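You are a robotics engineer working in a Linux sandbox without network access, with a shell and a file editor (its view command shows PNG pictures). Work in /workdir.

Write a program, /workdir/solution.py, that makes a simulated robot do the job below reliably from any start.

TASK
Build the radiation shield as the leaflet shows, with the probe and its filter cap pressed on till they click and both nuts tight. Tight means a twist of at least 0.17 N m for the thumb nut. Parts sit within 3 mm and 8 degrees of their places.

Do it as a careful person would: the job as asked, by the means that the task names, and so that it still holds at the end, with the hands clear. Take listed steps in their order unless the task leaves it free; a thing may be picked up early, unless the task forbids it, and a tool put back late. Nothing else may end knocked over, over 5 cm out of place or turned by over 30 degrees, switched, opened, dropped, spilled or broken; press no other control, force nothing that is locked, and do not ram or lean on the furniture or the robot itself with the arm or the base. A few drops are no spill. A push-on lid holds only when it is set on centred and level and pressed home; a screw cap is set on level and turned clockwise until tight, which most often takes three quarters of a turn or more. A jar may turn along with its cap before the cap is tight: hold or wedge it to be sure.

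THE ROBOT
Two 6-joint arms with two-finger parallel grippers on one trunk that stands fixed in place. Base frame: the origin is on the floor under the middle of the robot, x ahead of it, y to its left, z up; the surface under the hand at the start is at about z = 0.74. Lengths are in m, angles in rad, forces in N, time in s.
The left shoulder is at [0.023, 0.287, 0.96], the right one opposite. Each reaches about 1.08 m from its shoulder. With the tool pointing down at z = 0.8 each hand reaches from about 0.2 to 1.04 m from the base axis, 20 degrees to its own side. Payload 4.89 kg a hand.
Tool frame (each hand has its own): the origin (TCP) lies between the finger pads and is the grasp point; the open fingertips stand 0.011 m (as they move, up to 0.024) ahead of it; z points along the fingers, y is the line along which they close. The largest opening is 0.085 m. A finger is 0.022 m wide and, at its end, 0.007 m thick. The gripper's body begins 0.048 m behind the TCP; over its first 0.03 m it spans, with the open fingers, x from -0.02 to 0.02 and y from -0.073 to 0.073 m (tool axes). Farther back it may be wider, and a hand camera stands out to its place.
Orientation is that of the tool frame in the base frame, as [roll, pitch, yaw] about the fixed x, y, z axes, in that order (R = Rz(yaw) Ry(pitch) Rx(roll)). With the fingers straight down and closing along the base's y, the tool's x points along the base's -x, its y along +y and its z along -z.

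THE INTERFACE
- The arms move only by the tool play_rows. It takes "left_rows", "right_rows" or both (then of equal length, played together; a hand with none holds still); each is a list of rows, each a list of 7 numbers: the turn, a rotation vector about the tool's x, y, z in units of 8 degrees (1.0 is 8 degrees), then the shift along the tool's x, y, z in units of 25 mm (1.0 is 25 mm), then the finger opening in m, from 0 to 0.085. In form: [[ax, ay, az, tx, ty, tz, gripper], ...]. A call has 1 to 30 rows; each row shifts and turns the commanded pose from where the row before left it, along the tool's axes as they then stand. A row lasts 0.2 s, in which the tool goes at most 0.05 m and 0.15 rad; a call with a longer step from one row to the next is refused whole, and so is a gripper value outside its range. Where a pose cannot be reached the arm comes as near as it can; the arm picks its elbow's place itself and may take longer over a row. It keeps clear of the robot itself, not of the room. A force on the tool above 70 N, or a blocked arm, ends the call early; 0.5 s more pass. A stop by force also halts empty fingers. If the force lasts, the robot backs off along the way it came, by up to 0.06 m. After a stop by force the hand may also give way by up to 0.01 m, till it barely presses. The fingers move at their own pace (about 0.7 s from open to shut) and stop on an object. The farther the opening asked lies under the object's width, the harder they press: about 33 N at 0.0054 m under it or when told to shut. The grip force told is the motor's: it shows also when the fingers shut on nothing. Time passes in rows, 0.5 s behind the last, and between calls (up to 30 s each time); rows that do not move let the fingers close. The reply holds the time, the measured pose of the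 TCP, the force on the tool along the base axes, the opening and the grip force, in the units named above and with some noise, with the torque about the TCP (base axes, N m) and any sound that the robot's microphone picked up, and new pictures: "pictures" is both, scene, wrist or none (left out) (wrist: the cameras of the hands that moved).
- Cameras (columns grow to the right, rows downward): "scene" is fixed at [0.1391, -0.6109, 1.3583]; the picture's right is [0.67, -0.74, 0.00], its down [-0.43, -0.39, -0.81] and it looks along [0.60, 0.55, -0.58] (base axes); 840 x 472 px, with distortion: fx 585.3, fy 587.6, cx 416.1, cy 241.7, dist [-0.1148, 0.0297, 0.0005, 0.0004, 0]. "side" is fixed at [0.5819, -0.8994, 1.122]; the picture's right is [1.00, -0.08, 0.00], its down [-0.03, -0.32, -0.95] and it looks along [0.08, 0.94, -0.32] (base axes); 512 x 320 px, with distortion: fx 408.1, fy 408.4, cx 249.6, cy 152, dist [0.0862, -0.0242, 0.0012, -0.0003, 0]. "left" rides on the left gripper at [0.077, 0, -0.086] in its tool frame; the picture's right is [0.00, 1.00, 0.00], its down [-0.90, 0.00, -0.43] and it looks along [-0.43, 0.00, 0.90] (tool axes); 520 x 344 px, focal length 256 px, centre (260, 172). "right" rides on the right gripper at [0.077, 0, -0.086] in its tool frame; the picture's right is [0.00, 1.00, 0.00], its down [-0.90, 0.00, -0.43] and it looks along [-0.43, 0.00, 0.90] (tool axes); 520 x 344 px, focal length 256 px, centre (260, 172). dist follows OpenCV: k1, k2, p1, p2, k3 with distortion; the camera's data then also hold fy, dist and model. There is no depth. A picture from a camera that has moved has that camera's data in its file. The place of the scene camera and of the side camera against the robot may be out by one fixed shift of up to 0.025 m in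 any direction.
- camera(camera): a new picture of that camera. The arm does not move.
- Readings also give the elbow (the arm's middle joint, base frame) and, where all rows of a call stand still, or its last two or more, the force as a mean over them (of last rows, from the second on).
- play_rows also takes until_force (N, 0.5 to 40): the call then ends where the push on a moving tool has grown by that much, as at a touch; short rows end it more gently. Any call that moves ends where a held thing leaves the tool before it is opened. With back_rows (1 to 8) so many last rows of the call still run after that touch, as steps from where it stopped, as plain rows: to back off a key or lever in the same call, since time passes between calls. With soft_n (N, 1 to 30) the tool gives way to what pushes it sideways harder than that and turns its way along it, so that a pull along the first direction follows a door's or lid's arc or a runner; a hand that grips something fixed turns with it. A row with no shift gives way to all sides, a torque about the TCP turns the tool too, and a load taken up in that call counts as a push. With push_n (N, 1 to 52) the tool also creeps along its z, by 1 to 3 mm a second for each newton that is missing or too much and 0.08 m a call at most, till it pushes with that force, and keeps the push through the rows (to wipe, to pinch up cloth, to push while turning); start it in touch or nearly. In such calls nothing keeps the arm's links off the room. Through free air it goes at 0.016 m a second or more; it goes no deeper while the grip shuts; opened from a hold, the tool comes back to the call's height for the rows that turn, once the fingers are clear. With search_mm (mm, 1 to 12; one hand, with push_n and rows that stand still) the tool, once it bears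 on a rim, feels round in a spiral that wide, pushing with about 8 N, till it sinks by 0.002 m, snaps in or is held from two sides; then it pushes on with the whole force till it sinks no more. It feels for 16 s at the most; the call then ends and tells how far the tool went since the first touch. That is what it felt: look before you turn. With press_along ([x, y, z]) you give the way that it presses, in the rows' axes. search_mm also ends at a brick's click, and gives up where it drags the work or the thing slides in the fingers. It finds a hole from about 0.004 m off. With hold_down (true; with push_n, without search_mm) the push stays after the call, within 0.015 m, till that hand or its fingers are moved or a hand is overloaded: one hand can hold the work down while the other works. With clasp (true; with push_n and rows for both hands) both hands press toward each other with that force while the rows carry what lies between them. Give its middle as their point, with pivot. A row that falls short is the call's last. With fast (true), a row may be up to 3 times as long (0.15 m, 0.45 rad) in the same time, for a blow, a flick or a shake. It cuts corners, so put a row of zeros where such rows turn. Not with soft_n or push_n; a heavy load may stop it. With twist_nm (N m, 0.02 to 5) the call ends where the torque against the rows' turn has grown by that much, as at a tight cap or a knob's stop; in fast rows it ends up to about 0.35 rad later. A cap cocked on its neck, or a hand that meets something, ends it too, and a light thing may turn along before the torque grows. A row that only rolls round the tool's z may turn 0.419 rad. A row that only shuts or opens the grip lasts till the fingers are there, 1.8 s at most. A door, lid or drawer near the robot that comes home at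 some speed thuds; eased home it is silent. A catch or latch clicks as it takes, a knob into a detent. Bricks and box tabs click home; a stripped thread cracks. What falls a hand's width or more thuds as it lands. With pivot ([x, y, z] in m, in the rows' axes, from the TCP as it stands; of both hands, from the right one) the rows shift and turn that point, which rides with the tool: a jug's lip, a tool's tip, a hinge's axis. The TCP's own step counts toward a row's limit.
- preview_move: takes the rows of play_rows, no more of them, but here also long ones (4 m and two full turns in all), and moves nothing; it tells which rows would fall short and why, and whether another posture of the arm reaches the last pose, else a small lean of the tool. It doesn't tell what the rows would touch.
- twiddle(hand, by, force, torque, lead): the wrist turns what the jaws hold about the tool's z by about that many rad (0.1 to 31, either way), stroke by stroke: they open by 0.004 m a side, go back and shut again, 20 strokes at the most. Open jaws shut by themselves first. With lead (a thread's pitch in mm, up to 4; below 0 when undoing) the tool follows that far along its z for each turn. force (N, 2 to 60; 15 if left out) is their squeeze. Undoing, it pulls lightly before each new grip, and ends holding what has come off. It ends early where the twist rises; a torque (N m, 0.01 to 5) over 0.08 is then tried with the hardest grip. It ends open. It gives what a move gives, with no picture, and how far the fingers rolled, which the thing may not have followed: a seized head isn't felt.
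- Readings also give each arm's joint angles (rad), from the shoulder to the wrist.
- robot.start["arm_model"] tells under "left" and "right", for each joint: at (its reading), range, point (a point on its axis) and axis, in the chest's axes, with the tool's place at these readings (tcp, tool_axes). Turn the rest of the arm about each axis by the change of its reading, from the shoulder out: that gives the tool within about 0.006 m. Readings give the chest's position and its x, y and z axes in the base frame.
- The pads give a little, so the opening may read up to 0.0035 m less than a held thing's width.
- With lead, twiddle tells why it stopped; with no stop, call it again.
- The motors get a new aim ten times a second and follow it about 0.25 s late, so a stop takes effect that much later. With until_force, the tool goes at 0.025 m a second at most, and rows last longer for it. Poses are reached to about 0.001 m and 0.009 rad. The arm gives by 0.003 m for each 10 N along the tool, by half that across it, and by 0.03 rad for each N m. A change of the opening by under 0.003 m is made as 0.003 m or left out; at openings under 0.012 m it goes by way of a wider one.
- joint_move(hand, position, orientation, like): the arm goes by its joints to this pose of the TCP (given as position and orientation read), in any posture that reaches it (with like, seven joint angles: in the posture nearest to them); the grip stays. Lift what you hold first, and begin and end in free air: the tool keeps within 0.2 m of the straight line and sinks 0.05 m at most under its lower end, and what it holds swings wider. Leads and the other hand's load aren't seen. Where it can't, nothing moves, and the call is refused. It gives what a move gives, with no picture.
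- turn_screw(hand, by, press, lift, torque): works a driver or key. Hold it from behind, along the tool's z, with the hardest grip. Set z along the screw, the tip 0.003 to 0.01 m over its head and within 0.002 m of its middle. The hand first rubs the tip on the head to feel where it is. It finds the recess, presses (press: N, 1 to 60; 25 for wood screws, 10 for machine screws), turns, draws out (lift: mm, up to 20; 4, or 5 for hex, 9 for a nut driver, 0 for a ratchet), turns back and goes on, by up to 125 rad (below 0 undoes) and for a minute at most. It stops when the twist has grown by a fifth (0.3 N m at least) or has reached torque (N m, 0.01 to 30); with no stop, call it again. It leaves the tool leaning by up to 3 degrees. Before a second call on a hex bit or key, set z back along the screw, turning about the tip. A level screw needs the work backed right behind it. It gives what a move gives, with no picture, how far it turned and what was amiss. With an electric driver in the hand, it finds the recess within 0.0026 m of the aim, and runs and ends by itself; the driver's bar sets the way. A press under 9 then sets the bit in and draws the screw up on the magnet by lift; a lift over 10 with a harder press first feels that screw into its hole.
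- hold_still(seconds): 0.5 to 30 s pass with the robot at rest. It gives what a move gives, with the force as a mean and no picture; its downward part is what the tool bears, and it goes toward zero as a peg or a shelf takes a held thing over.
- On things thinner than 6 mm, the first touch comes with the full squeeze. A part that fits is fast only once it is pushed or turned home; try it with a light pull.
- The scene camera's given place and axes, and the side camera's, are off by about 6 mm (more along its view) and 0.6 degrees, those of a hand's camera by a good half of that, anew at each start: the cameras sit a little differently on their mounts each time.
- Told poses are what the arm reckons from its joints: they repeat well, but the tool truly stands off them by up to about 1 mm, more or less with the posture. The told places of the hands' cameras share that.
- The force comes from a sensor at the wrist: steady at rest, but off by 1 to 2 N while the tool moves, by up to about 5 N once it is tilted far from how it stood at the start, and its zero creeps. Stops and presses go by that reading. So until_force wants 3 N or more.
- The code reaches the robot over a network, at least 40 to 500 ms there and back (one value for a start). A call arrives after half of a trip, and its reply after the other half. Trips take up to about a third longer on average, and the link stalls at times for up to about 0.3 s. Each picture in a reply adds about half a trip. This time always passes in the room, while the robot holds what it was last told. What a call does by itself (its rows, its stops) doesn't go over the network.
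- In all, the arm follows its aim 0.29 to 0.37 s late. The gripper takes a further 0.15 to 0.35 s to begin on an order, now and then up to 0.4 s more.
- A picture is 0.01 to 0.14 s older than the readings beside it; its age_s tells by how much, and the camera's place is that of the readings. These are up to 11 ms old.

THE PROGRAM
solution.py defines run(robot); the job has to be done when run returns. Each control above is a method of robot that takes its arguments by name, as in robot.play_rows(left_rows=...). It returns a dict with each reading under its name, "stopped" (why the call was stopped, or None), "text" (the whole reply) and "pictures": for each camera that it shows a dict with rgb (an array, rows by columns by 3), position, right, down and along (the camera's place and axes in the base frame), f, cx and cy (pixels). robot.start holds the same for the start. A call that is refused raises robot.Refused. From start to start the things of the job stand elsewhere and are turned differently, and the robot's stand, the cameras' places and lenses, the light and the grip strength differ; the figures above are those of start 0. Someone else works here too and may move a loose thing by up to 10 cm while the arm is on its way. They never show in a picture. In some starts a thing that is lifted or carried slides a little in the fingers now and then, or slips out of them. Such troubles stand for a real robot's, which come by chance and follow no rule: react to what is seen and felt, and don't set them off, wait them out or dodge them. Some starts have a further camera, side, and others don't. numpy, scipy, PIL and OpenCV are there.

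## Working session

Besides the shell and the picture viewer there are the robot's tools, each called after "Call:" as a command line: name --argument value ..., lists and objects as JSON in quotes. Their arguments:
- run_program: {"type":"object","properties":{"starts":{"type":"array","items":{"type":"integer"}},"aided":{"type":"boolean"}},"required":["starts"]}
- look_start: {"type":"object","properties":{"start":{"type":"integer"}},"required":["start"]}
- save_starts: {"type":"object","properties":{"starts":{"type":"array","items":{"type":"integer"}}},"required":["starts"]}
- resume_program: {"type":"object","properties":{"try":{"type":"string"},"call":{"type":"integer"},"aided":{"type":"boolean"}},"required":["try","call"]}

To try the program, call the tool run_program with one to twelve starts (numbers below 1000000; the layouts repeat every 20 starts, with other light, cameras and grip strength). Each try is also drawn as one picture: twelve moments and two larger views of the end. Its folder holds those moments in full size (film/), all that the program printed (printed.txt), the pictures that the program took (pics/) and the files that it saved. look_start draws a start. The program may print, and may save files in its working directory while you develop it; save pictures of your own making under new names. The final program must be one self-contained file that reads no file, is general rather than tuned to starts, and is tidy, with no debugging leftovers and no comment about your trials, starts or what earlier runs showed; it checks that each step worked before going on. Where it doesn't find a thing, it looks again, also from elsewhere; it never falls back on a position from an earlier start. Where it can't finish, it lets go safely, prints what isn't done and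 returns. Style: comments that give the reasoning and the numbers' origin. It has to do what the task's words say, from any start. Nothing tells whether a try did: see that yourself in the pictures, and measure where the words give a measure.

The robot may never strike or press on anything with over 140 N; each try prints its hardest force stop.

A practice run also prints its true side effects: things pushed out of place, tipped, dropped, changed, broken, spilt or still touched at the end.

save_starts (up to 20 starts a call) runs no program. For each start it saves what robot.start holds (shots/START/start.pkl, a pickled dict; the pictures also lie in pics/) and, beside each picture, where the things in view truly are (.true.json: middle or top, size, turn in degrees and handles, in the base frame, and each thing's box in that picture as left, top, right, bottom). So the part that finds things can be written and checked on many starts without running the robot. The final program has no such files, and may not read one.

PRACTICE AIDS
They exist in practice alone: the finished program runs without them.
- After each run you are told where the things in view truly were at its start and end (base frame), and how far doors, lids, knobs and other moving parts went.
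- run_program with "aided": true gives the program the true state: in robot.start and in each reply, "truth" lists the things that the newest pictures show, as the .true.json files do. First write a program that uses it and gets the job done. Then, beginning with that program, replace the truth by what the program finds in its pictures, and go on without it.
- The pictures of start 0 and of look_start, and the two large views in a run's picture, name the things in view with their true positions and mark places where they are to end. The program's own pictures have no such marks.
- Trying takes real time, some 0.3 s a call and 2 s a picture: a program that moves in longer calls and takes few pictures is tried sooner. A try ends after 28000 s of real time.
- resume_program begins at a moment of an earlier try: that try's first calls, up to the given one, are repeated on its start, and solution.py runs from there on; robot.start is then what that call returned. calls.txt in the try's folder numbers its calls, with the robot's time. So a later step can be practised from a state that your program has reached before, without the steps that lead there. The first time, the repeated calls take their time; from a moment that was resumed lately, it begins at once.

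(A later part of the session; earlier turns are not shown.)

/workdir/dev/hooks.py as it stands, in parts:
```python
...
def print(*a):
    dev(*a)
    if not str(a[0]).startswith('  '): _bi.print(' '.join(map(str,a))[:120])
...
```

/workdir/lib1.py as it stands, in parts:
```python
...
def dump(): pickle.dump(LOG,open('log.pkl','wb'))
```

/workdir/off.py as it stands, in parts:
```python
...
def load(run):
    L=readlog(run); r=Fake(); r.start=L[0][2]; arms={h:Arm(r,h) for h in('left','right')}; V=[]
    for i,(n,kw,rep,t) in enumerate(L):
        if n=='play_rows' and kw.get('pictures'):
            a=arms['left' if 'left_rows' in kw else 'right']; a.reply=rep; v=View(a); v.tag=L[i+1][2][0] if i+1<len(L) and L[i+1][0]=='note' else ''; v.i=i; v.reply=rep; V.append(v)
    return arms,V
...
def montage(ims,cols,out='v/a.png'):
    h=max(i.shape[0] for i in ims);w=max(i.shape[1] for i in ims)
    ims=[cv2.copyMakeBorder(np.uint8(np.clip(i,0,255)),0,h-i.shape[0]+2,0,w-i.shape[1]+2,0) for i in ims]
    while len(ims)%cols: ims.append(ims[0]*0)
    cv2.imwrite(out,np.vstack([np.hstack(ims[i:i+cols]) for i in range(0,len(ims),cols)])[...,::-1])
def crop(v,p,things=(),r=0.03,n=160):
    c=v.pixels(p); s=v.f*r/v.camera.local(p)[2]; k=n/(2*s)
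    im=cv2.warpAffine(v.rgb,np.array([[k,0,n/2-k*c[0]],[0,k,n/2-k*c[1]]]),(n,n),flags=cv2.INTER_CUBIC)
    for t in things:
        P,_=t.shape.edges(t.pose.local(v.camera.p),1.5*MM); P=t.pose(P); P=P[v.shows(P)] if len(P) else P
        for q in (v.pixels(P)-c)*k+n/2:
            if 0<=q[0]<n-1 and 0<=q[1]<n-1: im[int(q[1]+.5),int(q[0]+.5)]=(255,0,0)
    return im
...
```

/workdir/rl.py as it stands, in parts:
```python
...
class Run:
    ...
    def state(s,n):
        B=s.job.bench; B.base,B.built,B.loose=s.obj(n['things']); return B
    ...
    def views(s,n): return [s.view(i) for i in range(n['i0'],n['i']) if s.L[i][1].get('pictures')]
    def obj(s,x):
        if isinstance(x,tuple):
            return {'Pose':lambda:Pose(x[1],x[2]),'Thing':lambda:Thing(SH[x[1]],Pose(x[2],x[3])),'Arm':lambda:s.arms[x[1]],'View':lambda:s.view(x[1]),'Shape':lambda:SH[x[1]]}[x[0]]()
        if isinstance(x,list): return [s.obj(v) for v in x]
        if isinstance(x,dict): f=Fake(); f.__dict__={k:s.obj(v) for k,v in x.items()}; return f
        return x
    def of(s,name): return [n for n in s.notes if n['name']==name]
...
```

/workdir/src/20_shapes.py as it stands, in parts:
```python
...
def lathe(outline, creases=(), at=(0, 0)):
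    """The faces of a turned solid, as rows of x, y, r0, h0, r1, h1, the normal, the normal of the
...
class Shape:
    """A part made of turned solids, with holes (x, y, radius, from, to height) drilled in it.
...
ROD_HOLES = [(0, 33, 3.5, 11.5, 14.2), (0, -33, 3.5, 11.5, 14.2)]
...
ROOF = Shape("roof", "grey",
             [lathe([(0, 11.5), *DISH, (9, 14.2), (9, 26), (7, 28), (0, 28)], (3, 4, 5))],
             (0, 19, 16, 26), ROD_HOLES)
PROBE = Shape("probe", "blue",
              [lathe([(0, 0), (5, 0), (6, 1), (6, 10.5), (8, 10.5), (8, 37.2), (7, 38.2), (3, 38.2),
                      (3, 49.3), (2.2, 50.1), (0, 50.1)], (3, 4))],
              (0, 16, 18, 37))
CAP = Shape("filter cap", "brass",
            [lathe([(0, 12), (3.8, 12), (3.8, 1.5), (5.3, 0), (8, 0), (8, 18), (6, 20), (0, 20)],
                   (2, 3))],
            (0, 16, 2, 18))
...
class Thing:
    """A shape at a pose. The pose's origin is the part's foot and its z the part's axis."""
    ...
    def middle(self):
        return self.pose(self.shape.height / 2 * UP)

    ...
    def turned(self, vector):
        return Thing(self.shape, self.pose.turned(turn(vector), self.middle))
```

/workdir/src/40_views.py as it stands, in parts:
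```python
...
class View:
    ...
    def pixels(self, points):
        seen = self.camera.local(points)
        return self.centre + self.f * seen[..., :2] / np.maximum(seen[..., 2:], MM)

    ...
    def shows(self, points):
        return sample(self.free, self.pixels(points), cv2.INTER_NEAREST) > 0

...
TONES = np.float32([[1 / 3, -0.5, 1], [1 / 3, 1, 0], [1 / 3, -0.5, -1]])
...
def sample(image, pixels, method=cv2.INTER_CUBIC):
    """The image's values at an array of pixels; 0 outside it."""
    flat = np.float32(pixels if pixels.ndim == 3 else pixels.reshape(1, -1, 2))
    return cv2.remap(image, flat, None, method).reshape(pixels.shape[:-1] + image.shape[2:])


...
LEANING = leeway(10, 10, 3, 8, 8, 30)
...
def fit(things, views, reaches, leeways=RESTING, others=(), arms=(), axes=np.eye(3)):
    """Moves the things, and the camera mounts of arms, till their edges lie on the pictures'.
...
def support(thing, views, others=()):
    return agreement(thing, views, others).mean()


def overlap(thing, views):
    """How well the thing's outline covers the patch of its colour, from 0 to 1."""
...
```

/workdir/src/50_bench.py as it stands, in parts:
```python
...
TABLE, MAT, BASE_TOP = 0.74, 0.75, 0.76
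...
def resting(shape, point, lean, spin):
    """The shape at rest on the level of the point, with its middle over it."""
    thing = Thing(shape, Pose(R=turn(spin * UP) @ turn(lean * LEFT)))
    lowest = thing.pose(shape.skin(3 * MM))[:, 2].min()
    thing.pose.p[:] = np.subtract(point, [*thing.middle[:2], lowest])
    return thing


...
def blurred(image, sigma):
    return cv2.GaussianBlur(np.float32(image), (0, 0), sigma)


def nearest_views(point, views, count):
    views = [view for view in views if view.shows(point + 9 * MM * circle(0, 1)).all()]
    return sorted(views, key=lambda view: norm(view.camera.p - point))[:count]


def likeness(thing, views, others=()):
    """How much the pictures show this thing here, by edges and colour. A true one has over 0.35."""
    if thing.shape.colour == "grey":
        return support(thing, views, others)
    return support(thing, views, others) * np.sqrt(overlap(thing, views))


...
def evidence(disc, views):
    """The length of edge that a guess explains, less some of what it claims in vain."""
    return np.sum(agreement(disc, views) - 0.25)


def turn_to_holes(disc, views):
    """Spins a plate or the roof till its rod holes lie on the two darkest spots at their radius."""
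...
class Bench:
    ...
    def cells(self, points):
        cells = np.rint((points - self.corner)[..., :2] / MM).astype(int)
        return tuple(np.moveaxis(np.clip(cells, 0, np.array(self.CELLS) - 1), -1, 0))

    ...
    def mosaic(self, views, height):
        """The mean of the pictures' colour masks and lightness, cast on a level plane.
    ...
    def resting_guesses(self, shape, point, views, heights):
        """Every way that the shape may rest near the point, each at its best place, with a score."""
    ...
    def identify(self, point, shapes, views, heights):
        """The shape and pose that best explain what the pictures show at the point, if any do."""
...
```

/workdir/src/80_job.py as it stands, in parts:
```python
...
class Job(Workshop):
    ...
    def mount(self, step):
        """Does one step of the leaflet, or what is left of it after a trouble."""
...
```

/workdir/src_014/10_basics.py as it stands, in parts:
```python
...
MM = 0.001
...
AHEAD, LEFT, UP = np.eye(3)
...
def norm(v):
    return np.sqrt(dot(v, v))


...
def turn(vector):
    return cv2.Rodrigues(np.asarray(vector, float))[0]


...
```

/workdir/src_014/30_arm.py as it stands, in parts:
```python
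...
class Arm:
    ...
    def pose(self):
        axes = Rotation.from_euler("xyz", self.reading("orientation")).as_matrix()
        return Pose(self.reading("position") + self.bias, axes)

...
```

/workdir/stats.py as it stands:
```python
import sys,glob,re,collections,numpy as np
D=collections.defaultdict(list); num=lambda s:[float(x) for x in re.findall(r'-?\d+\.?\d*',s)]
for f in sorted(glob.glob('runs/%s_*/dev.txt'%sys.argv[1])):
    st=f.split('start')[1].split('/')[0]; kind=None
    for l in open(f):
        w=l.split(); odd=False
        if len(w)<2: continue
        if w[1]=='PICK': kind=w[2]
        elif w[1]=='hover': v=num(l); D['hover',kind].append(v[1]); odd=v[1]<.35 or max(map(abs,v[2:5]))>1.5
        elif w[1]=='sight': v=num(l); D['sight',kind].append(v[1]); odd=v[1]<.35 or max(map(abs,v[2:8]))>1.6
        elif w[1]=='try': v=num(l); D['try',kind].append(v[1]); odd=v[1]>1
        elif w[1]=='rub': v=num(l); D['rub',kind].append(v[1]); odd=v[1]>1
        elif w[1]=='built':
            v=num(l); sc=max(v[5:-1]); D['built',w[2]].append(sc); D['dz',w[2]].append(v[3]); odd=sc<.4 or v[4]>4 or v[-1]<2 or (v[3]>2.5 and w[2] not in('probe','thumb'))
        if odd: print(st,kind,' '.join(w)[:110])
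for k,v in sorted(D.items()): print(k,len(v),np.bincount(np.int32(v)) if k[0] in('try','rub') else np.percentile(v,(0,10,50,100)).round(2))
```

Call:
save_starts --starts '[1020,1021,1022,1023,1024,1025,1026,1027,1028,1029,1030,1031,1032,1033,1034,1035,1036,1037,1038,1039]'

```text
shots/1020: start.pkl, pics/000_scene.true.json, pics/000_right.true.json, pics/000_left.true.json, pics/000_side.true.json
shots/1021: start.pkl, pics/000_scene.true.json, pics/000_right.true.json, pics/000_left.true.json, pics/000_side.true.json
shots/1022: start.pkl, pics/000_scene.true.json, pics/000_right.true.json, pics/000_left.true.json, pics/000_side.true.json
shots/1023: start.pkl, pics/000_scene.true.json, pics/000_right.true.json, pics/000_left.true.json, pics/000_side.true.json
shots/1024: start.pkl, pics/000_scene.true.json, pics/000_right.true.json, pics/000_left.true.json, pics/000_side.true.json
shots/1025: start.pkl, pics/000_scene.true.json, pics/000_right.true.json, pics/000_left.true.json, pics/000_side.true.json
shots/1026: start.pkl, pics/000_scene.true.json, pics/000_right.true.json, pics/000_left.true.json, pics/000_side.true.json
shots/1027: start.pkl, pics/000_scene.true.json, pics/000_right.true.json, pics/000_left.true.json, pics/000_side.true.json
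shots/1028: start.pkl, pics/000_scene.true.json, pics/000_right.true.json, pics/000_left.true.json, pics/000_side.true.json
shots/1029: start.pkl, pics/000_scene.true.json, pics/000_right.true.json, pics/000_left.true.json, pics/000_side.true.json
shots/1030: start.pkl, pics/000_scene.true.json, pics/000_right.true.json, pics/000_left.true.json, pics/000_side.true.json
shots/1031: start.pkl, pics/000_scene.true.json, pics/000_right.true.json, pics/000_left.true.json, pics/000_side.true.json
shots/1032: start.pkl, pics/000_scene.true.json, pics/000_right.true.json, pics/000_left.true.json, pics/000_side.true.json
shots/1033: start.pkl, pics/000_scene.true.json, pics/000_right.true.json, pics/000_left.true.json, pics/000_side.true.json
shots/1034: start.pkl, pics/000_scene.true.json, pics/000_right.true.json, pics/000_left.true.json, pics/000_side.true.json
shots/1035: start.pkl, pics/000_scene.true.json, pics/000_right.true.json, pics/000_left.true.json, pics/000_side.true.json
shots/1036: start.pkl, pics/000_scene.true.json, pics/000_right.true.json, pics/000_left.true.json, pics/000_side.true.json
shots/1037: start.pkl, pics/000_scene.true.json, pics/000_right.true.json, pics/000_left.true.json, pics/000_side.true.json
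shots/1038: start.pkl, pics/000_scene.true.json, pics/000_right.true.json, pics/000_left.true.json, pics/000_side.true.json
shots/1039: start.pkl, pics/000_scene.true.json, pics/000_right.true.json, pics/000_left.true.json, pics/000_side.true.json
```

```bash
cd /workdir && cat > expo.py <<'E'
exec(open('off.py').read())
def st(rgb):
    t=np.log(cv2.GaussianBlur(np.float32(rgb),(0,0),.7)+40)@TONES; m=(t[...,1]>.08)&(abs(t[...,2])<.2)
    mat=np.median(rgb[m],axis=0) if m.sum()>500 else np.zeros(3); tt=np.median(t[m],axis=0) if m.sum()>500 else np.zeros(3)
    return '%3d %3d %3d g%.2f w%5.2f sat%.2f'%(*mat,tt[1],tt[2],(rgb.min(2)>248).mean())
if len(sys.argv)>1:
  for d in sorted(glob.glob('shots/'+sys.argv[1])):
    s=pickle.load(open(d+'/start.pkl','rb')); print(d[6:],' | '.join(st(s['pictures'][h]['rgb']) for h in('left','right')))
else:
  for d in sorted(glob.glob('runs/01[45]*')):
    f=open(d+'/log.pkl','rb'); L=[pickle.load(f) for _ in range(22)]; P={h:[e[2]['pictures'][h]['rgb'] for e in L if h in (e[2].get('pictures') or {})] for h in('left','right')}
    print(d[14:],' | '.join(st(P[h][i]) for h in('left','right') for i in(0,3)))
E
python expo.py
```

```text
100 102 124 100 g0.14 w 0.02 sat0.00 | 109 130 106 g0.14 w 0.03 sat0.00 |  95 112  91 g0.13 w 0.03 sat0.00 |  98 116  94 g0.13 w 0.03 sat0.00
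102 104 121  97 g0.13 w 0.05 sat0.02 | 119 136 111 g0.12 w 0.06 sat0.00 | 101 122  98 g0.14 w 0.03 sat0.00 | 107 126 104 g0.13 w 0.02 sat0.00
104 108 130 108 g0.13 w-0.00 sat0.01 | 100 118 100 g0.12 w 0.01 sat0.00 | 109 128 105 g0.13 w 0.03 sat0.01 |  97 115  94 g0.13 w 0.03 sat0.00
105  68  83  68 g0.12 w 0.00 sat0.00 |  74  88  73 g0.12 w 0.00 sat0.00 |  80 102  86 g0.15 w-0.06 sat0.00 |  80 106  89 g0.14 w-0.06 sat0.00
108  85 106  92 g0.12 w-0.05 sat0.00 |  91 114  99 g0.12 w-0.05 sat0.00 |  75  87  71 g0.11 w 0.03 sat0.00 |  87 101  84 g0.12 w 0.03 sat0.00
110  92 107  85 g0.12 w 0.06 sat0.00 | 104 118  95 g0.12 w 0.07 sat0.00 | 102 123 100 g0.14 w 0.01 sat0.00 | 104 125 103 g0.14 w 0.01 sat0.00
112  96 113  90 g0.14 w 0.04 sat0.00 | 109 127 102 g0.13 w 0.05 sat0.00 |  95 110  88 g0.13 w 0.06 sat0.00 |  88 102  81 g0.13 w 0.06 sat0.00
117 101 121  99 g0.14 w 0.01 sat0.00 | 100 121  99 g0.13 w 0.02 sat0.00 |  92 112  88 g0.15 w 0.03 sat0.00 |  91 112  88 g0.15 w 0.03 sat0.00
118  88 103  85 g0.12 w 0.02 sat0.00 | 107 125 104 g0.12 w 0.02 sat0.00 |  83 100  80 g0.14 w 0.02 sat0.00 |  95 114  93 g0.14 w 0.02 sat0.00
119  84 101  82 g0.13 w 0.02 sat0.00 |  98 117  96 g0.13 w 0.02 sat0.00 | 101 123 101 g0.14 w 0.00 sat0.00 | 110 134 110 g0.14 w-0.00 sat0.00
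101  96 121 108 g0.12 w-0.08 sat0.00 | 103 129 116 g0.12 w-0.08 sat0.00 |  93 118 104 g0.13 w-0.08 sat0.00 |  96 122 110 g0.12 w-0.09 sat0.00
103 108 129 109 g0.12 w-0.01 sat0.00 | 106 127 108 g0.12 w-0.01 sat0.00 |  98 120 100 g0.14 w-0.01 sat0.00 | 115 141 119 g0.14 w-0.02 sat0.02
106  78  93  78 g0.12 w 0.01 sat0.00 | 101 121 101 g0.12 w 0.01 sat0.00 |  88 108  93 g0.13 w-0.03 sat0.00 |  86 106  91 g0.13 w-0.03 sat0.00
109  92 107  84 g0.13 w 0.07 sat0.00 |  93 106  83 g0.13 w 0.07 sat0.00 |  98 115  91 g0.14 w 0.05 sat0.00 |  88 103  81 g0.14 w 0.06 sat0.00
111 106 120  96 g0.12 w 0.08 sat0.00 | 107 119  95 g0.12 w 0.08 sat0.00 |  94 106  82 g0.13 w 0.09 sat0.00 |  87  98  76 g0.13 w 0.09 sat0.00
113 102 119  95 g0.13 w 0.05 sat0.00 |  98 112  90 g0.13 w 0.06 sat0.00 | 107 126 103 g0.13 w 0.03 sat0.00 |  99 117  96 g0.13 w 0.03 sat0.00
114  87 108  91 g0.13 w-0.03 sat0.00 |  86 107  90 g0.13 w-0.03 sat0.00 |  83 102  84 g0.14 w-0.00 sat0.00 |  86 107  88 g0.14 w-0.01 sat0.00
115 185 220 181 g0.14 w 0.03 sat0.56 | 201 234 195 g0.13 w 0.03 sat0.36 |  87  98  76 g0.13 w 0.09 sat0.00 | 108 122  95 g0.13 w 0.09 sat0.00
116  80  94  73 g0.14 w 0.06 sat0.00 |  95 113  88 g0.15 w 0.06 sat0.00 |  83 100  79 g0.15 w 0.04 sat0.00 |  98 119  93 g0.16 w 0.04 sat0.00
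202  90 105  81 g0.14 w 0.08 sat0.00 | 103 119  92 g0.14 w 0.08 sat0.00 |  90 109  86 g0.15 w 0.04 sat0.00 |  91 111  86 g0.15 w 0.04 sat0.00
207 100 116  94 g0.12 w 0.04 sat0.03 | 121 136 115 g0.11 w 0.04 sat0.00 | 108 133 114 g0.13 w-0.04 sat0.00 | 118 143 125 g0.13 w-0.04 sat0.00
218  83 101  85 g0.13 w-0.02 sat0.00 |  87 108  90 g0.13 w-0.02 sat0.00 |  91 114  95 g0.14 w-0.03 sat0.00 | 101 127 107 g0.15 w-0.03 sat0.00
```

```bash
cd /workdir && python expo.py '10??' | paste - - ; cat > t2.py <<'E'
exec(open('off.py').read())
s=pickle.load(open('runs/015_start115/log.pkl','rb'))[2]
print(s['left_position'],s['right_position'])
ims=[s['pictures'][h]['rgb'] for h in ('left','right')]
for k in ('15','1015','1035'):
    s=pickle.load(open('shots/%s/start.pkl'%k,'rb')); ims+=[s['pictures'][h]['rgb'] for h in ('left','right')];print(s['left_position'],s['right_position'])
montage([cv2.resize(i,None,fx=.5,fy=.5) for i in ims],4)
for d in sorted(glob.glob('shots/*')):
    s=pickle.load(open(d+'/start.pkl','rb')); print(d[6:],*[np.percentile(s['pictures'][h]['rgb'].mean(2),(50,95,99)).astype(int) for h in('left','right')],end='; ')
E
python t2.py
```

```text
1000 119 140 117 g0.12 w 0.01 sat0.01 | 115 134 111 g0.12 w 0.02 sat0.00	1001  89 108  94 g0.11 w-0.03 sat0.00 | 103 125 110 g0.12 w-0.05 sat0.00
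1002 111 116  88 g0.11 w 0.17 sat0.00 |  99 115  94 g0.13 w 0.04 sat0.00	1003  75  99  87 g0.13 w-0.10 sat0.00 |  75  90  74 g0.13 w 0.01 sat0.00
1004 115 137 116 g0.13 w 0.00 sat0.01 | 111 128 105 g0.12 w 0.05 sat0.00	1005  89 112  94 g0.14 w-0.03 sat0.00 |  70  84  68 g0.13 w 0.02 sat0.00
1006  98 120 103 g0.12 w-0.04 sat0.00 | 122 138 112 g0.12 w 0.06 sat0.00	1007 129 152 129 g0.12 w 0.00 sat0.06 |  92 110  89 g0.14 w 0.03 sat0.00
1008 113 134 113 g0.12 w-0.00 sat0.01 | 112 137 120 g0.13 w-0.05 sat0.01	1009  72  90  72 g0.14 w 0.00 sat0.00 |  96 119  98 g0.14 w-0.01 sat0.00
1010 117 139 117 g0.12 w 0.00 sat0.01 | 111 129 107 g0.12 w 0.02 sat0.00	1011 109 132 110 g0.13 w 0.00 sat0.03 |  88 105  85 g0.13 w 0.03 sat0.00
1012  95 113  90 g0.14 w 0.04 sat0.00 | 101 117  94 g0.13 w 0.05 sat0.00	1013 102 124 100 g0.14 w 0.01 sat0.00 | 108 136 109 g0.16 w-0.00 sat0.00
1014  81 104  88 g0.14 w-0.05 sat0.00 |  99 126 109 g0.14 w-0.07 sat0.00	1015  71  84  70 g0.12 w 0.01 sat0.00 |  79 101  84 g0.15 w-0.04 sat0.00
1016 113 130 106 g0.12 w 0.04 sat0.00 | 103 124 102 g0.14 w 0.01 sat0.00	1017  86 103  84 g0.14 w 0.02 sat0.00 |  76  92  74 g0.13 w 0.02 sat0.00
1018  98 115  95 g0.12 w 0.02 sat0.00 |  99 116  93 g0.13 w 0.05 sat0.00	1019 114 129 105 g0.12 w 0.06 sat0.00 | 113 134 109 g0.14 w 0.03 sat0.00
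1020  91 110  95 g0.12 w-0.02 sat0.00 | 114 137 114 g0.13 w 0.00 sat0.00	1021 103 117  92 g0.12 w 0.08 sat0.00 |  75  84  66 g0.11 w 0.09 sat0.00
1022  97 116  97 g0.13 w-0.00 sat0.01 | 100 122 102 g0.14 w-0.01 sat0.00	1023  99 119  98 g0.14 w 0.01 sat0.00 |  87 102  83 g0.13 w 0.03 sat0.00
1024 125 139 110 g0.12 w 0.09 sat0.01 | 103 121  97 g0.14 w 0.05 sat0.00	1025 131 154 127 g0.13 w 0.02 sat0.06 | 101 121  99 g0.14 w 0.01 sat0.00
1026  99 124 107 g0.13 w-0.05 sat0.03 | 109 133 115 g0.12 w-0.04 sat0.01	1027  65  77  60 g0.13 w 0.05 sat0.00 |  99 121  96 g0.15 w 0.03 sat0.00
1028  92 111  91 g0.13 w 0.01 sat0.00 |  79  99  83 g0.14 w-0.03 sat0.00	1029  87 103  83 g0.13 w 0.03 sat0.00 |  87 105  82 g0.14 w 0.04 sat0.00
1030  91 107  86 g0.13 w 0.04 sat0.00 |  83  98  78 g0.13 w 0.04 sat0.00	1031 102 117  91 g0.13 w 0.08 sat0.00 |  77  96  80 g0.13 w-0.02 sat0.00
1032 101 132 117 g0.14 w-0.10 sat0.00 |  99 126 110 g0.14 w-0.07 sat0.01	1033  95 117 101 g0.13 w-0.05 sat0.00 | 107 131 109 g0.13 w-0.01 sat0.00
1034 100 127 111 g0.13 w-0.07 sat0.00 | 103 129 110 g0.13 w-0.04 sat0.00	1035  79  96  81 g0.12 w-0.02 sat0.00 |  90 105  90 g0.11 w-0.01 sat0.00
1036  85  97  79 g0.13 w 0.05 sat0.00 | 106 127 101 g0.14 w 0.04 sat0.00	1037 101 127 110 g0.14 w-0.07 sat0.02 | 103 130 107 g0.14 w-0.02 sat0.00
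1038  81  96  78 g0.13 w 0.03 sat0.00 |  85 105  85 g0.14 w 0.01 sat0.00	1039  99 117  96 g0.12 w 0.03 sat0.00 | 107 125 101 g0.14 w 0.04 sat0.01
[0.5591, 0.0402, 1.0944] [0.5061, -0.4269, 1.0112]
[0.5582, 0.0475, 1.058] [0.4649, -0.3956, 1.0612]
[0.5552, 0.0766, 1.0603] [0.5617, -0.4558, 1.0176]
[0.5588, 0.0381, 1.0326] [0.6031, -0.3863, 1.0688]
0 [110 202 230] [103 181 202]; 1 [119 211 237] [ 93 176 214]; 10 [110 192 229] [ 89 156 197]; 1000 [128 220 253] [112 197 223]; 1001 [145 213 237] [117 187 204]; 1002 [134 232 245] [110 194 212]; 1003 [ 97 180 194] [ 81 161 189]; 1004 [134 229 247] [113 192 231]; 1005 [114 209 230] [ 73 152 180]; 1006 [126 217 240] [ 99 194 236]; 1007 [174 254 255] [102 175 190]; 1008 [158 225 252] [126 224 253]; 1009 [118 178 213] [106 189 236]; 1010 [123 218 251] [112 187 219]; 1011 [129 247 254] [ 85 162 168]; 1012 [106 200 214] [105 183 208]; 1013 [111 204 229] [106 193 231]; 1014 [100 189 213] [109 195 225]; 1015 [110 179 186] [ 97 174 192]; 1016 [131 223 240] [112 190 208]; 1017 [ 99 196 205] [ 82 164 187]; 1018 [130 201 219] [101 189 197]; 1019 [122 215 235] [120 194 236]; 1020 [ 96 171 197] [113 199 217]; 1021 [121 214 237] [ 74 155 166]; 1022 [136 215 249] [116 191 207]; 1023 [123 205 226] [ 89 175 191]; 1024 [144 248 253] [ 98 190 235]; 1025 [155 253 255] [ 93 176 220]; 1026 [136 240 255] [106 194 247]; 1027 [ 94 172 180] [116 214 229]; 1028 [113 200 226] [ 84 161 182]; 1029 [118 189 202] [ 94 172 182]; 1030 [ 98 189 216] [ 86 151 180]; 1031 [114 221 241] [ 84 145 168]; 1032 [127 238 251] [107 184 244]; 1033 [106 193 221] [105 199 229]; 1034 [121 216 237] [114 200 228]; 1035 [121 187 216] [105 188 202]; 1036 [135 197 236] [116 196 222]; 1037 [121 237 253] [130 227 245]; 1038 [100 185 218] [100 193 217]; 1039 [118 215 235] [113 196 253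]; 11 [113 225 245] [106 192 226]; 12 [120 219 238] [ 99 175 212]; 13 [124 225 244] [115 205 249]; 14 [108 209 228] [ 91 165 196]; 15 [124 178 208] [102 184 212]; 16 [132 192 220] [109 198 230]; 17 [113 223 242] [110 207 219]; 18 [116 190 214] [ 98 172 191]; 19 [108 189 206] [106 206 236]; 2 [ 92 177 189] [ 80 152 161]; 20 [103 181 213] [ 98 173 196]; 21 [107 186 211] [ 81 164 173]; 22 [122 204 212] [104 191 215]; 23 [138 211 231] [114 206 216]; 29 [131 186 230] [129 209 254]; 3 [112 196 213] [110 187 224]; 4 [122 229 249] [104 191 213]; 49 [140 213 228] [142 206 224]; 5 [125 206 237] [ 78 160 165]; 6 [114 214 231] [ 95 183 217]; 7 [134 232 254] [101 183 190]; 8 [125 206 237] [ 88 166 181]; 9 [136 199 226] [121 192 207]; 
```

View /workdir/v/a.png

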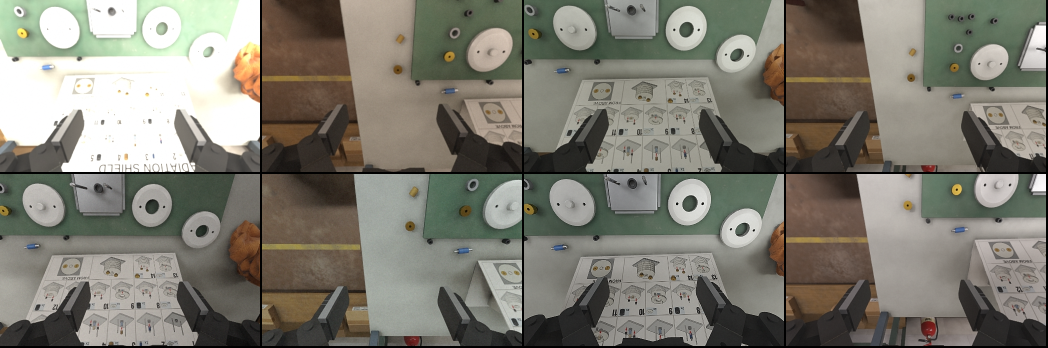

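```bash
cd /workdir && cat > t2.py <<'E'
exec(open('rl.py').read())
R=Run('015_207'); ims=[]
n=R.of('inspect')[2]; V=R.views(n); B=R.state(n); d=[t for t in B.loose if t.shape is ROOF][0]
g=resting(ROOF,[.464,-.164,MAT],np.pi,0); fit([g],V,(6,4,3,2),LEANING); turn_to_holes(g,V); fit([g],V,(2,1.5),LEANING)
print(d.middle,support(d,V),evidence(d,V),g.middle,g.pose.z,support(g,V),evidence(g,V))
for v in V: ims+=[crop(v,g.middle,t,.07,330) for t in([],[d],[g])]
montage(ims,3)
for nm,p in(('115',[0.618,-0.248,0.748]),('101',[0.399,-0.45,0.748])):
    R=Run('015_'+nm); n=R.of('explore')[0]; V=R.views(n)[2:]; B=R.state(n); p=np.array(p)
    m=B.mosaic(V,MAT+2*MM); s=blurred(m['blue'],3.5)-blurred(m['blue'],16); c=B.cells(p); print(nm,s[c],B.open[c],[(v.arm.side[0],int(sample(v.colours['blue'],v.pixels(p[None]),0)[0]),round(norm(v.camera.p-p),2)) for v in V if v.shows(p[None])[0]])
    print([(t.shape.name,t.middle) for t in B.loose if norm(t.middle-p)<.06]); t=B.identify(p*(1,1,0)+MAT*UP,[PROBE],V,B.fixed); print(t and (t.middle,likeness(t,nearest_views(p,V,4))))
E
python t2.py
```

```text
[ 0.46 -0.16  0.78] 0.3832981247666775 100.77338232360823 [ 0.46 -0.16  0.76] [ 0.03  0.02 -1.  ] 0.38222785816894517 150.73975831259747
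115 0.7057389 True [('l', 1, np.float64(0.49)), ('r', 1, np.float64(0.46)), ('r', 1, np.float64(0.39)), ('r', 1, np.float64(0.34)), ('r', 1, np.float64(0.35)), ('r', 1, np.float64(0.42)), ('r', 1, np.float64(0.42)), ('r', 1, np.float64(0.47)), ('l', 1, np.float64(0.42)), ('l', 1, np.float64(0.44)), ('l', 1, np.float64(0.41)), ('l', 1, np.float64(0.51)), ('l', 1, np.float64(0.5))]
[]
None
101 0.7411244 True [('r', 1, np.float64(0.28)), ('r', 1, np.float64(0.29)), ('r', 1, np.float64(0.28)), ('l', 1, np.float64(0.63))]
[]
None
```

View /workdir/v/a.png

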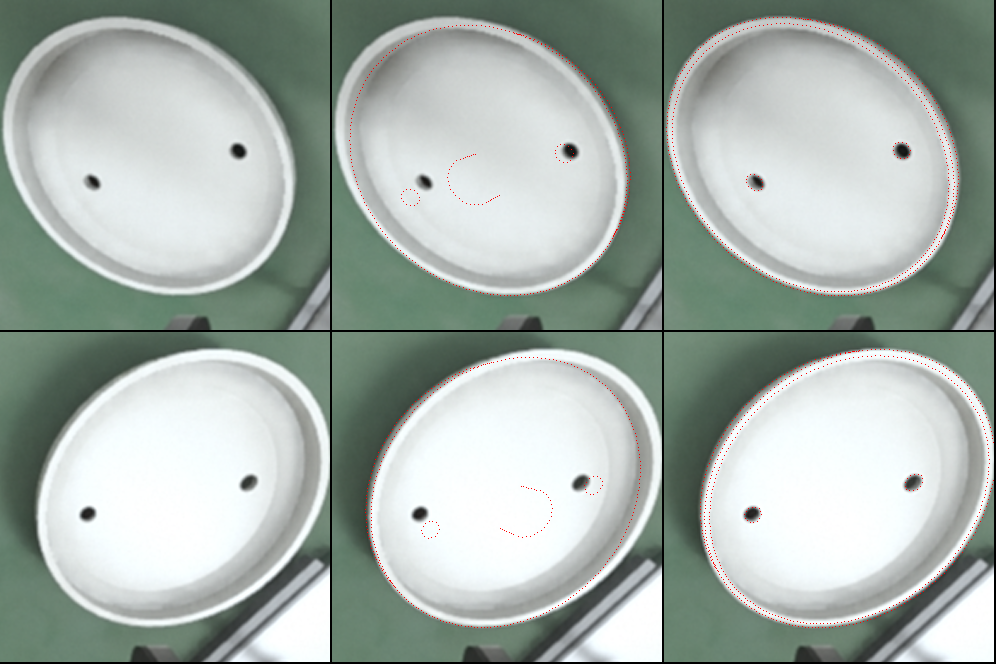

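```bash
cd /workdir && cat > t2.py <<'E'
exec(open('rl.py').read())
R=Run('015_207'); ims=[]
n=R.of('inspect')[2]; V=R.views(n); B=R.state(n)
g=resting(ROOF,[.464,-.164,MAT],np.pi,0); fit([g],V,(6,4,3,2),LEANING); turn_to_holes(g,V)
for r in (53.4,52.5,52,51.5,51,50.5,50):
    sh=Shape('r','grey',[lathe([(0,11.5),(43,11.5),(r,7),(r,0),(55.4,0),(55.4,9.3),(44,14.2),(9,14.2),(9,26),(7,28),(0,28)],(3,4,5))],(),ROD_HOLES)
    t=Thing(sh,g.pose); fit([t],V,(3,2,1.5,1.5),LEANING); print(r,round(support(t,V),2),t.middle/MM,t.pose.z)
for nm,p,a in(('115',[0.618,-0.248,0.748],-173),('101',[0.399,-0.45,0.748],99)):
    R=Run('015_'+nm); n=R.of('explore')[0]; V=R.views(n)[2:]; B=R.state(n); p=np.array(p); W=nearest_views(p*(1,1,0)+MAT*UP,V,4)
    print([(v.arm.side,round(norm(v.camera.p-p),2)) for v in W])
    G=sorted(B.resting_guesses(PROBE,p*(1,1,0)+MAT*UP,W,B.fixed),key=lambda e:-e[0])[:5]
    for s,k,t in G:
        fit([t],W,(4,3,2,1.5)); print(round(s,2),k[1],t.middle/MM,t.pose.z,round(support(t,W),2),round(overlap(t,W),2))
    for v in W: ims+=[crop(v,p,t,.04,200) for t in([],[G[0][2]])]
montage(ims,4)
E
python t2.py
```

```text
53.4 0.39 [ 463.86 -163.69  763.91] [ 0.03  0.02 -1.  ]
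52.5 0.58 [ 463.8  -163.64  763.3 ] [ 0.02  0.01 -1.  ]
52 0.61 [ 463.6  -163.74  763.56] [ 0.02  0.01 -1.  ]
51.5 0.52 [ 463.56 -163.76  763.77] [ 0.02  0.01 -1.  ]
51 0.45 [ 463.64 -163.73  763.91] [ 0.03  0.01 -1.  ]
50.5 0.4 [ 463.76 -163.67  763.98] [ 0.03  0.02 -1.  ]
50 0.37 [ 463.78 -163.66  763.93] [ 0.03  0.02 -1.  ]
[('right', np.float64(0.34)), ('right', np.float64(0.35)), ('right', np.float64(0.39)), ('left', np.float64(0.41))]
0.24 90 [ 617.97 -248.59  747.91] [ 0.16 -0.99 -0.  ] 0.63 0.61
0.23 90 [ 617.72 -248.52  747.89] [ 0.09 -1.   -0.  ] 0.58 0.61
0.23 90 [ 617.32 -247.43  748.1 ] [-0.1  1.   0. ] 0.58 0.61
0.23 90 [ 617.73 -247.41  748.08] [-0.13  0.99  0.  ] 0.6 0.61
0.18 90 [ 618.29 -238.07  747.99] [-0.21 -0.98 -0.  ] 0.27 0.47
[('right', np.float64(0.28)), ('right', np.float64(0.28)), ('right', np.float64(0.29)), ('left', np.float64(0.63))]
0.23 90 [ 399.93 -449.49  747.87] [0.98 0.18 0.  ] 0.52 0.64
0.22 90 [ 388.95 -451.34  747.98] [-0.98 -0.22 -0.  ] 0.33 0.58
0.22 90 [ 398.65 -448.93  747.84] [-1.   -0.02 -0.  ] 0.35 0.61
0.21 90 [ 390.23 -452.73  747.99] [ 0.87  0.5  -0.  ] 0.18 0.45
0.21 90 [ 399.92 -449.53  747.95] [1.   0.06 0.  ] 0.46 0.62
```

View /workdir/v/a.png

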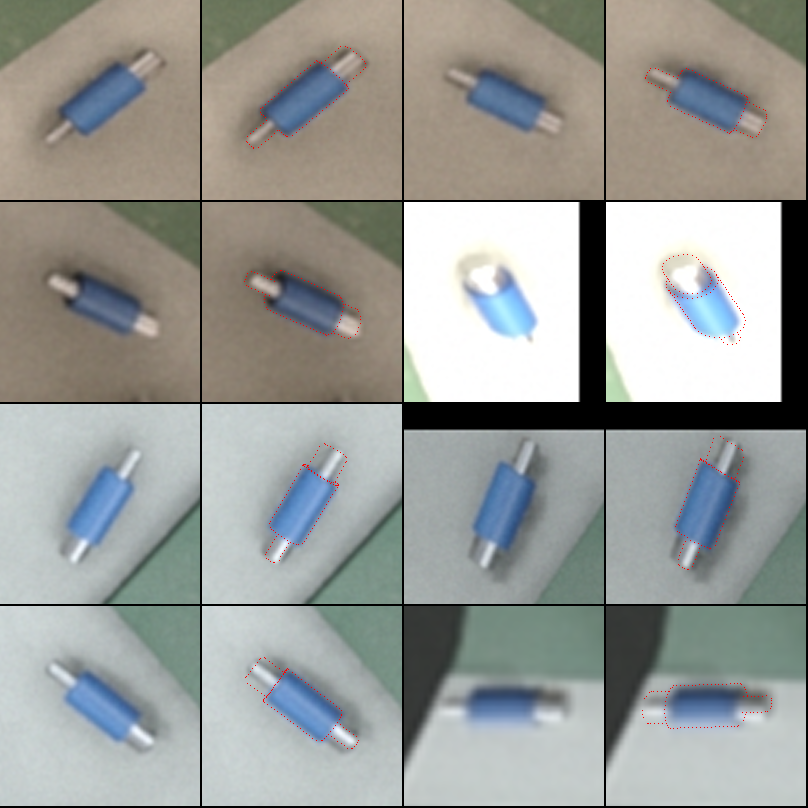

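```bash
cd /workdir && cat > t2.py <<'E'
exec(open('rl.py').read())
for d in sorted(glob.glob('runs/01[45]*')):
    nm=d[5:].replace('start','')
    if nm[4:] in('113','114','202','207'): continue
    R=Run(nm); out=[]
    for n in R.of('pick'):
        plan,V=R.obj(n['before']); t=plan.thing
        if t.shape in(PROBE,CAP):
            B=R.state(n); O=[o for o in B.things if norm(o.middle-t.middle)>.006]
            c=t.pose(24.3*MM*UP) if t.shape is PROBE else t.middle
            f=Thing(t.shape,t.pose.turned(turn(np.pi*t.pose.R[:,0]),c)); fit([f],V,(3,2,1.5),others=O)
            out.append('%s%s %.2f/%.2f'%(t.shape.name[0],'T' if t.middle[2]<.753 else ' ',likeness(t,V,O),likeness(f,V,O)))
    print(nm,*out,sep='  ')
E
python t2.py; python stats.py 015 2>&1 | cut -c1-200 | tail -70
```

```text
014_100  p  0.61/0.53  fT 0.79/0.63  f  0.81/0.66
014_102  p  0.55/0.50  p  0.63/0.48  fT 0.80/0.63
014_104  p  0.60/0.53  f  0.79/0.59
014_105  p  0.59/0.47  fT 0.82/0.64  f  0.80/0.64
014_108  pT 0.60/0.47  p  0.64/0.52  f  0.77/0.64
014_110  p  0.63/0.53  fT 0.81/0.66
014_112  p  0.60/0.53  p  0.63/0.51  fT 0.80/0.66
014_117  p  0.63/0.57  f  0.82/0.69
014_118  p  0.59/0.56  fT 0.70/0.52  f  0.78/0.62  f  0.79/0.63
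014_119  p  0.60/0.53  p  0.61/0.48  fT 0.79/0.66
015_101  pT 0.54/0.43  p  0.61/0.50  fT 0.74/0.60
015_103  p  0.60/0.53  p  0.54/0.43  f  0.78/0.65
015_106  p  0.64/0.55  fT 0.81/0.67
015_109  p  0.51/0.48  fT 0.78/0.63  f  0.78/0.62
015_111  p  0.64/0.53  fT 0.80/0.64
015_115  pT 0.56/0.46  pT 0.57/0.46  fT 0.76/0.63
015_116  p  0.61/0.55  p  0.62/0.51  f  0.76/0.65
015_218  p  0.59/0.56  fT 0.65/0.51  fT 0.76/0.62  f  0.78/0.60
101 spacer 978 built spacer [-0.3 0.5 -0.1] 4.3 [0.39 0.3 0.17] 0.08 2
101 spacer 1074 built spacer [-0.4 -0.1 -0.3] 2.1 [0.38 0.25 0.2 ] 0.1 2
101 spacer 1113 built spacer [ 0.2 -0.3 -0.4] 1.8 [0.36 0.26 0.2 ] 0.09 2
103 spacer 963 built spacer [-0.3 -0.5 0.2] 4.5 [0.5 0.36 0.22] 0.12 2
111 louvre 624 sight 0.75 [-0.2 -0.4 2.7] [-1.4 0.2 0.1] 37.6 0.75
115 louvre 622 sight 0.29 [-0. -0.6 -0.2] [0.7 1.6 1. ] 38.0 0.29
115 louvre 820 sight 0.44 [ 0.6 1. -0.2] [0.8 1.9 0.7] 37.6 0.44
115 louvre 839 built louvre plate [ 0.5 -0. 1.5] 1.3 [0.22 0.21 0.17] 0.21 2
116 roof 1120 built roof [-0.3 -0.3 2.4] 4.3 [0.66 0.66 0.24] 0.66 2
218 louvre 976 try 2 depth 14.3 short 16.8 [-0.5 0.3] [-0.2 0. 1.2]
218 thumb 1776 try 2 depth 9.4 short 1.6 [-0.6 -0. ] [-1.4 0.3 3.7]
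('built', 'filter') 17 [0.74 0.75 0.82 0.88]
('built', 'louvre') 30 [0.22 0.64 0.75 0.87]
('built', 'probe') 17 [0.53 0.57 0.65 0.69]
('built', 'roof') 9 [0.44 0.54 0.66 0.74]
('built', 'spacer') 76 [0.36 0.48 0.61 0.73]
('built', 'thumb') 28 [0.62 0.65 0.78 0.84]
('dz', 'filter') 17 [-0.7 -0.7 -0.4  1.3]
('dz', 'louvre') 30 [-0.9  -0.51 -0.3   1.5 ]
('dz', 'probe') 17 [-0.5  -0.06  4.1   9.2 ]
('dz', 'roof') 9 [-0.9  -0.74 -0.3   2.4 ]
('dz', 'spacer') 76 [-1.4 -0.8 -0.1  0.9]
('dz', 'thumb') 28 [-0.6  -0.46  2.95  6.4 ]
('hover', 'filter') 11 [0.8  0.83 0.85 0.94]
('hover', 'louvre') 32 [0.54 0.78 0.84 0.9 ]
('hover', 'probe') 12 [0.67 0.7  0.74 0.79]
('hover', 'roof') 14 [0.38 0.4  0.74 0.86]
('hover', 'spacer') 77 [0.57 0.69 0.84 0.91]
('hover', 'thumb') 16 [0.73 0.77 0.82 0.87]
('rub', 'louvre') 21 [16  5]
('rub', 'roof') 3 [2 1]
('rub', 'spacer') 3 [3]
('sight', 'filter') 10 [0.65 0.66 0.7  0.8 ]
('sight', 'louvre') 33 [0.29 0.61 0.69 0.78]
('sight', 'probe') 8 [0.49 0.51 0.52 0.75]
('sight', 'roof') 8 [0.62 0.66 0.8  0.85]
('sight', 'spacer') 76 [0.48 0.6  0.69 0.86]
('sight', 'thumb') 16 [0.71 0.76 0.84 0.89]
('try', 'filter') 10 [8 2]
('try', 'louvre') 32 [30  1  1]
('try', 'probe') 8 [8]
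('try', 'roof') 7 [7]
('try', 'spacer') 76 [76]
('try', 'thumb') 17 [14  2  1]
```

```bash
cd /workdir && cat > t2.py <<'E'
exec(open('rl.py').read())
D=[];ims=[]
for d in sorted(glob.glob('runs/01[45]*')):
    nm=d[5:].replace('start','')
    if nm[4:] in('113','114','202','207'): continue
    R=Run(nm); first=True
    for n in R.of('pick'):
        if n['before'][0]['thing'][1]!='probe': continue
        plan,V=R.obj(n['before']); t=plan.thing; H=R.views(n)
        D.append((nm,n['before'][0]['thing'],[(v.arm.side,v.reply,v.arm.mount.p,v.arm.mount.R,v.arm.bias) for v in V+H]))
        if nm[4:] in('118','109','218','102') and first:
            for v in V+H: ims+=[crop(v,t.middle,x,.032,170) for x in([],[t])]
        first=False
pickle.dump(D,open('probes.pkl','wb'))
montage(ims,6)
E
python t2.py; grep -h -B3 -A6 " rub " runs/015_start116/dev.txt | cut -c1-130 | tail -24; grep -h " rub " runs/015*/dev.txt | cut -c1-60 | paste - - -; grep -B6 -A3 "Trouble" runs/015_start106/dev.txt | cut -c1-170
```

```text
 488    hover 0.88 [-0.   0.1  0. ]
 498    sight 0.77 [ 0.4 -0.4 -0.2] [0.  0.1 0. ] 37.5 0.77
 504    try 0 depth 14.2 short 16.0 [ 0.2 -0.3] [ 0.  -0.1  0.2]
 511    rub 0 short 0.2 [ 0.2 -0.5]
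 522    base [500.2 -10.2] 0.2 0.66 2
 522    built louvre plate [ 0.1 -0.4 -0.1] 0.2 [0.85 0.85 0.34] 0.51 2
 540 PICK spacer right at [ 332. -351.  757.] lean 0 t-14>-14 az45 x-6 d4 g5 dr13
 547    hover 0.84 [ 0. -0. -0.]
 560    sight 0.8 [-0.1 -0.  -0.1] [-0. -0. -0.] 13.1 0.8
 560    base [500.5 -10.1] 0.3 0.69 1
--
 807    hover 0.87 [-0.   0.   0.1]
 819    sight 0.62 [ 0.7  0.5 -0.1] [-0.4  0.  -0.2] 37.5 0.62
 826    try 0 depth 14.0 short 14.5 [ 0.1 -0.2] [-0.1  0.3  0.4]
 832    rub 0 short 0.3 [-0.1 -0.4]
 842    base [500.5 -10.2] 0.2 0.74 2
 842    built louvre plate [-0.1  0.  -0.4] 0.2 [0.77 0.77 0.33] 0.33 2
 859 PICK spacer right at [ 560. -322.  757.] lean 0 t0>0 az45 x0 d5 g5 dr0
 865    hover 0.88 [ 0.  -0.1 -0. ]
 876    sight 0.74 [-0.1 -0.1 -0.1] [-0. -0.  0.] 12.9 0.74
 876    base [500.7 -10.2] 0.2 0.73 1
 550    rub 0 short 0.7 [0.5 0.8]	 698    rub 0 short 15.1 [ 0.5 -0.7]	 704    rub 1 short 0.3 [ 0.1 -0.4]
 866    rub 0 short 12.8 [ 0.3 -0.2]	 872    rub 1 short 0.6 [ 0.2 -0.5]	 416    rub 0 short -0.8 [ 1.  -0.5]
 681    rub 0 short 0.2 [-0.  -0.5]	 843    rub 0 short 0.2 [ 0.5 -0.3]	 668    rub 0 short -0.4 [-0.2  0.1]
 842    rub 0 short 16.8 [ 0.7 -0.6]	 848    rub 1 short 0.4 [ 0.5 -0.6]	1011    rub 0 short 16.0 [ 0.5 -0.4]
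1018    rub 1 short 0.3 [ 0.4 -0.4]	1166    rub 0 short 2.6 [0.5 0.9]	1171    rub 1 short 2.0 [0.7 0.9]
 918    rub 0 short -0.1 [ 0.2 -0.4]	1110    rub 0 short 14.0 [ 1.2 -0.1]	1116    rub 1 short -0.0 [1.7 0.3]
1249    rub 0 short 0.2 [0.4 0.3]	 804    rub 0 short 0.5 [ 0.3 -0.9]	 865    rub 0 short -0.1 [ 0.8 -0.1]
 511    rub 0 short 0.2 [ 0.2 -0.5]	 832    rub 0 short 0.3 [-0.1 -0.4]	 622    rub 0 short 0.2 [ 0.5 -0.8]
 798    rub 0 short 0.0 [-0.2 -0.4]	 983    rub 0 short -0.5 [-0.6  0.2]	1149    rub 0 short -0.9 [ 0.1 -0.4]
 255    sight 0.8 [-0.2 -0.1 -0.1] [0. 0. 0.] 16.0 0.8
 255    base [601.1  -9.8] 0.2 0.77 1
 260    try 0 depth 6.0 short 0.1 [-0.2  0.2] [0.  1.4 3.8]
 272    base [601.1 -10.3] 0.1 0.77 2
 272    built filter cap [0.6 0.8 0.6] 1.3 [0.88 0.88 0.86] 0 2
 290    #97 heard: snap
 302 Trouble with the filter cap: a pose was out of reach.
 309    base [600.9 -10.1] 0.1 0.76 2
 309    built filter cap [ 0.7  0.7 -0.4] 1.4 [0.86 0.86 0.71] 0 2
 338    base [601.3 -10.2] 0.1 0.77 2
```

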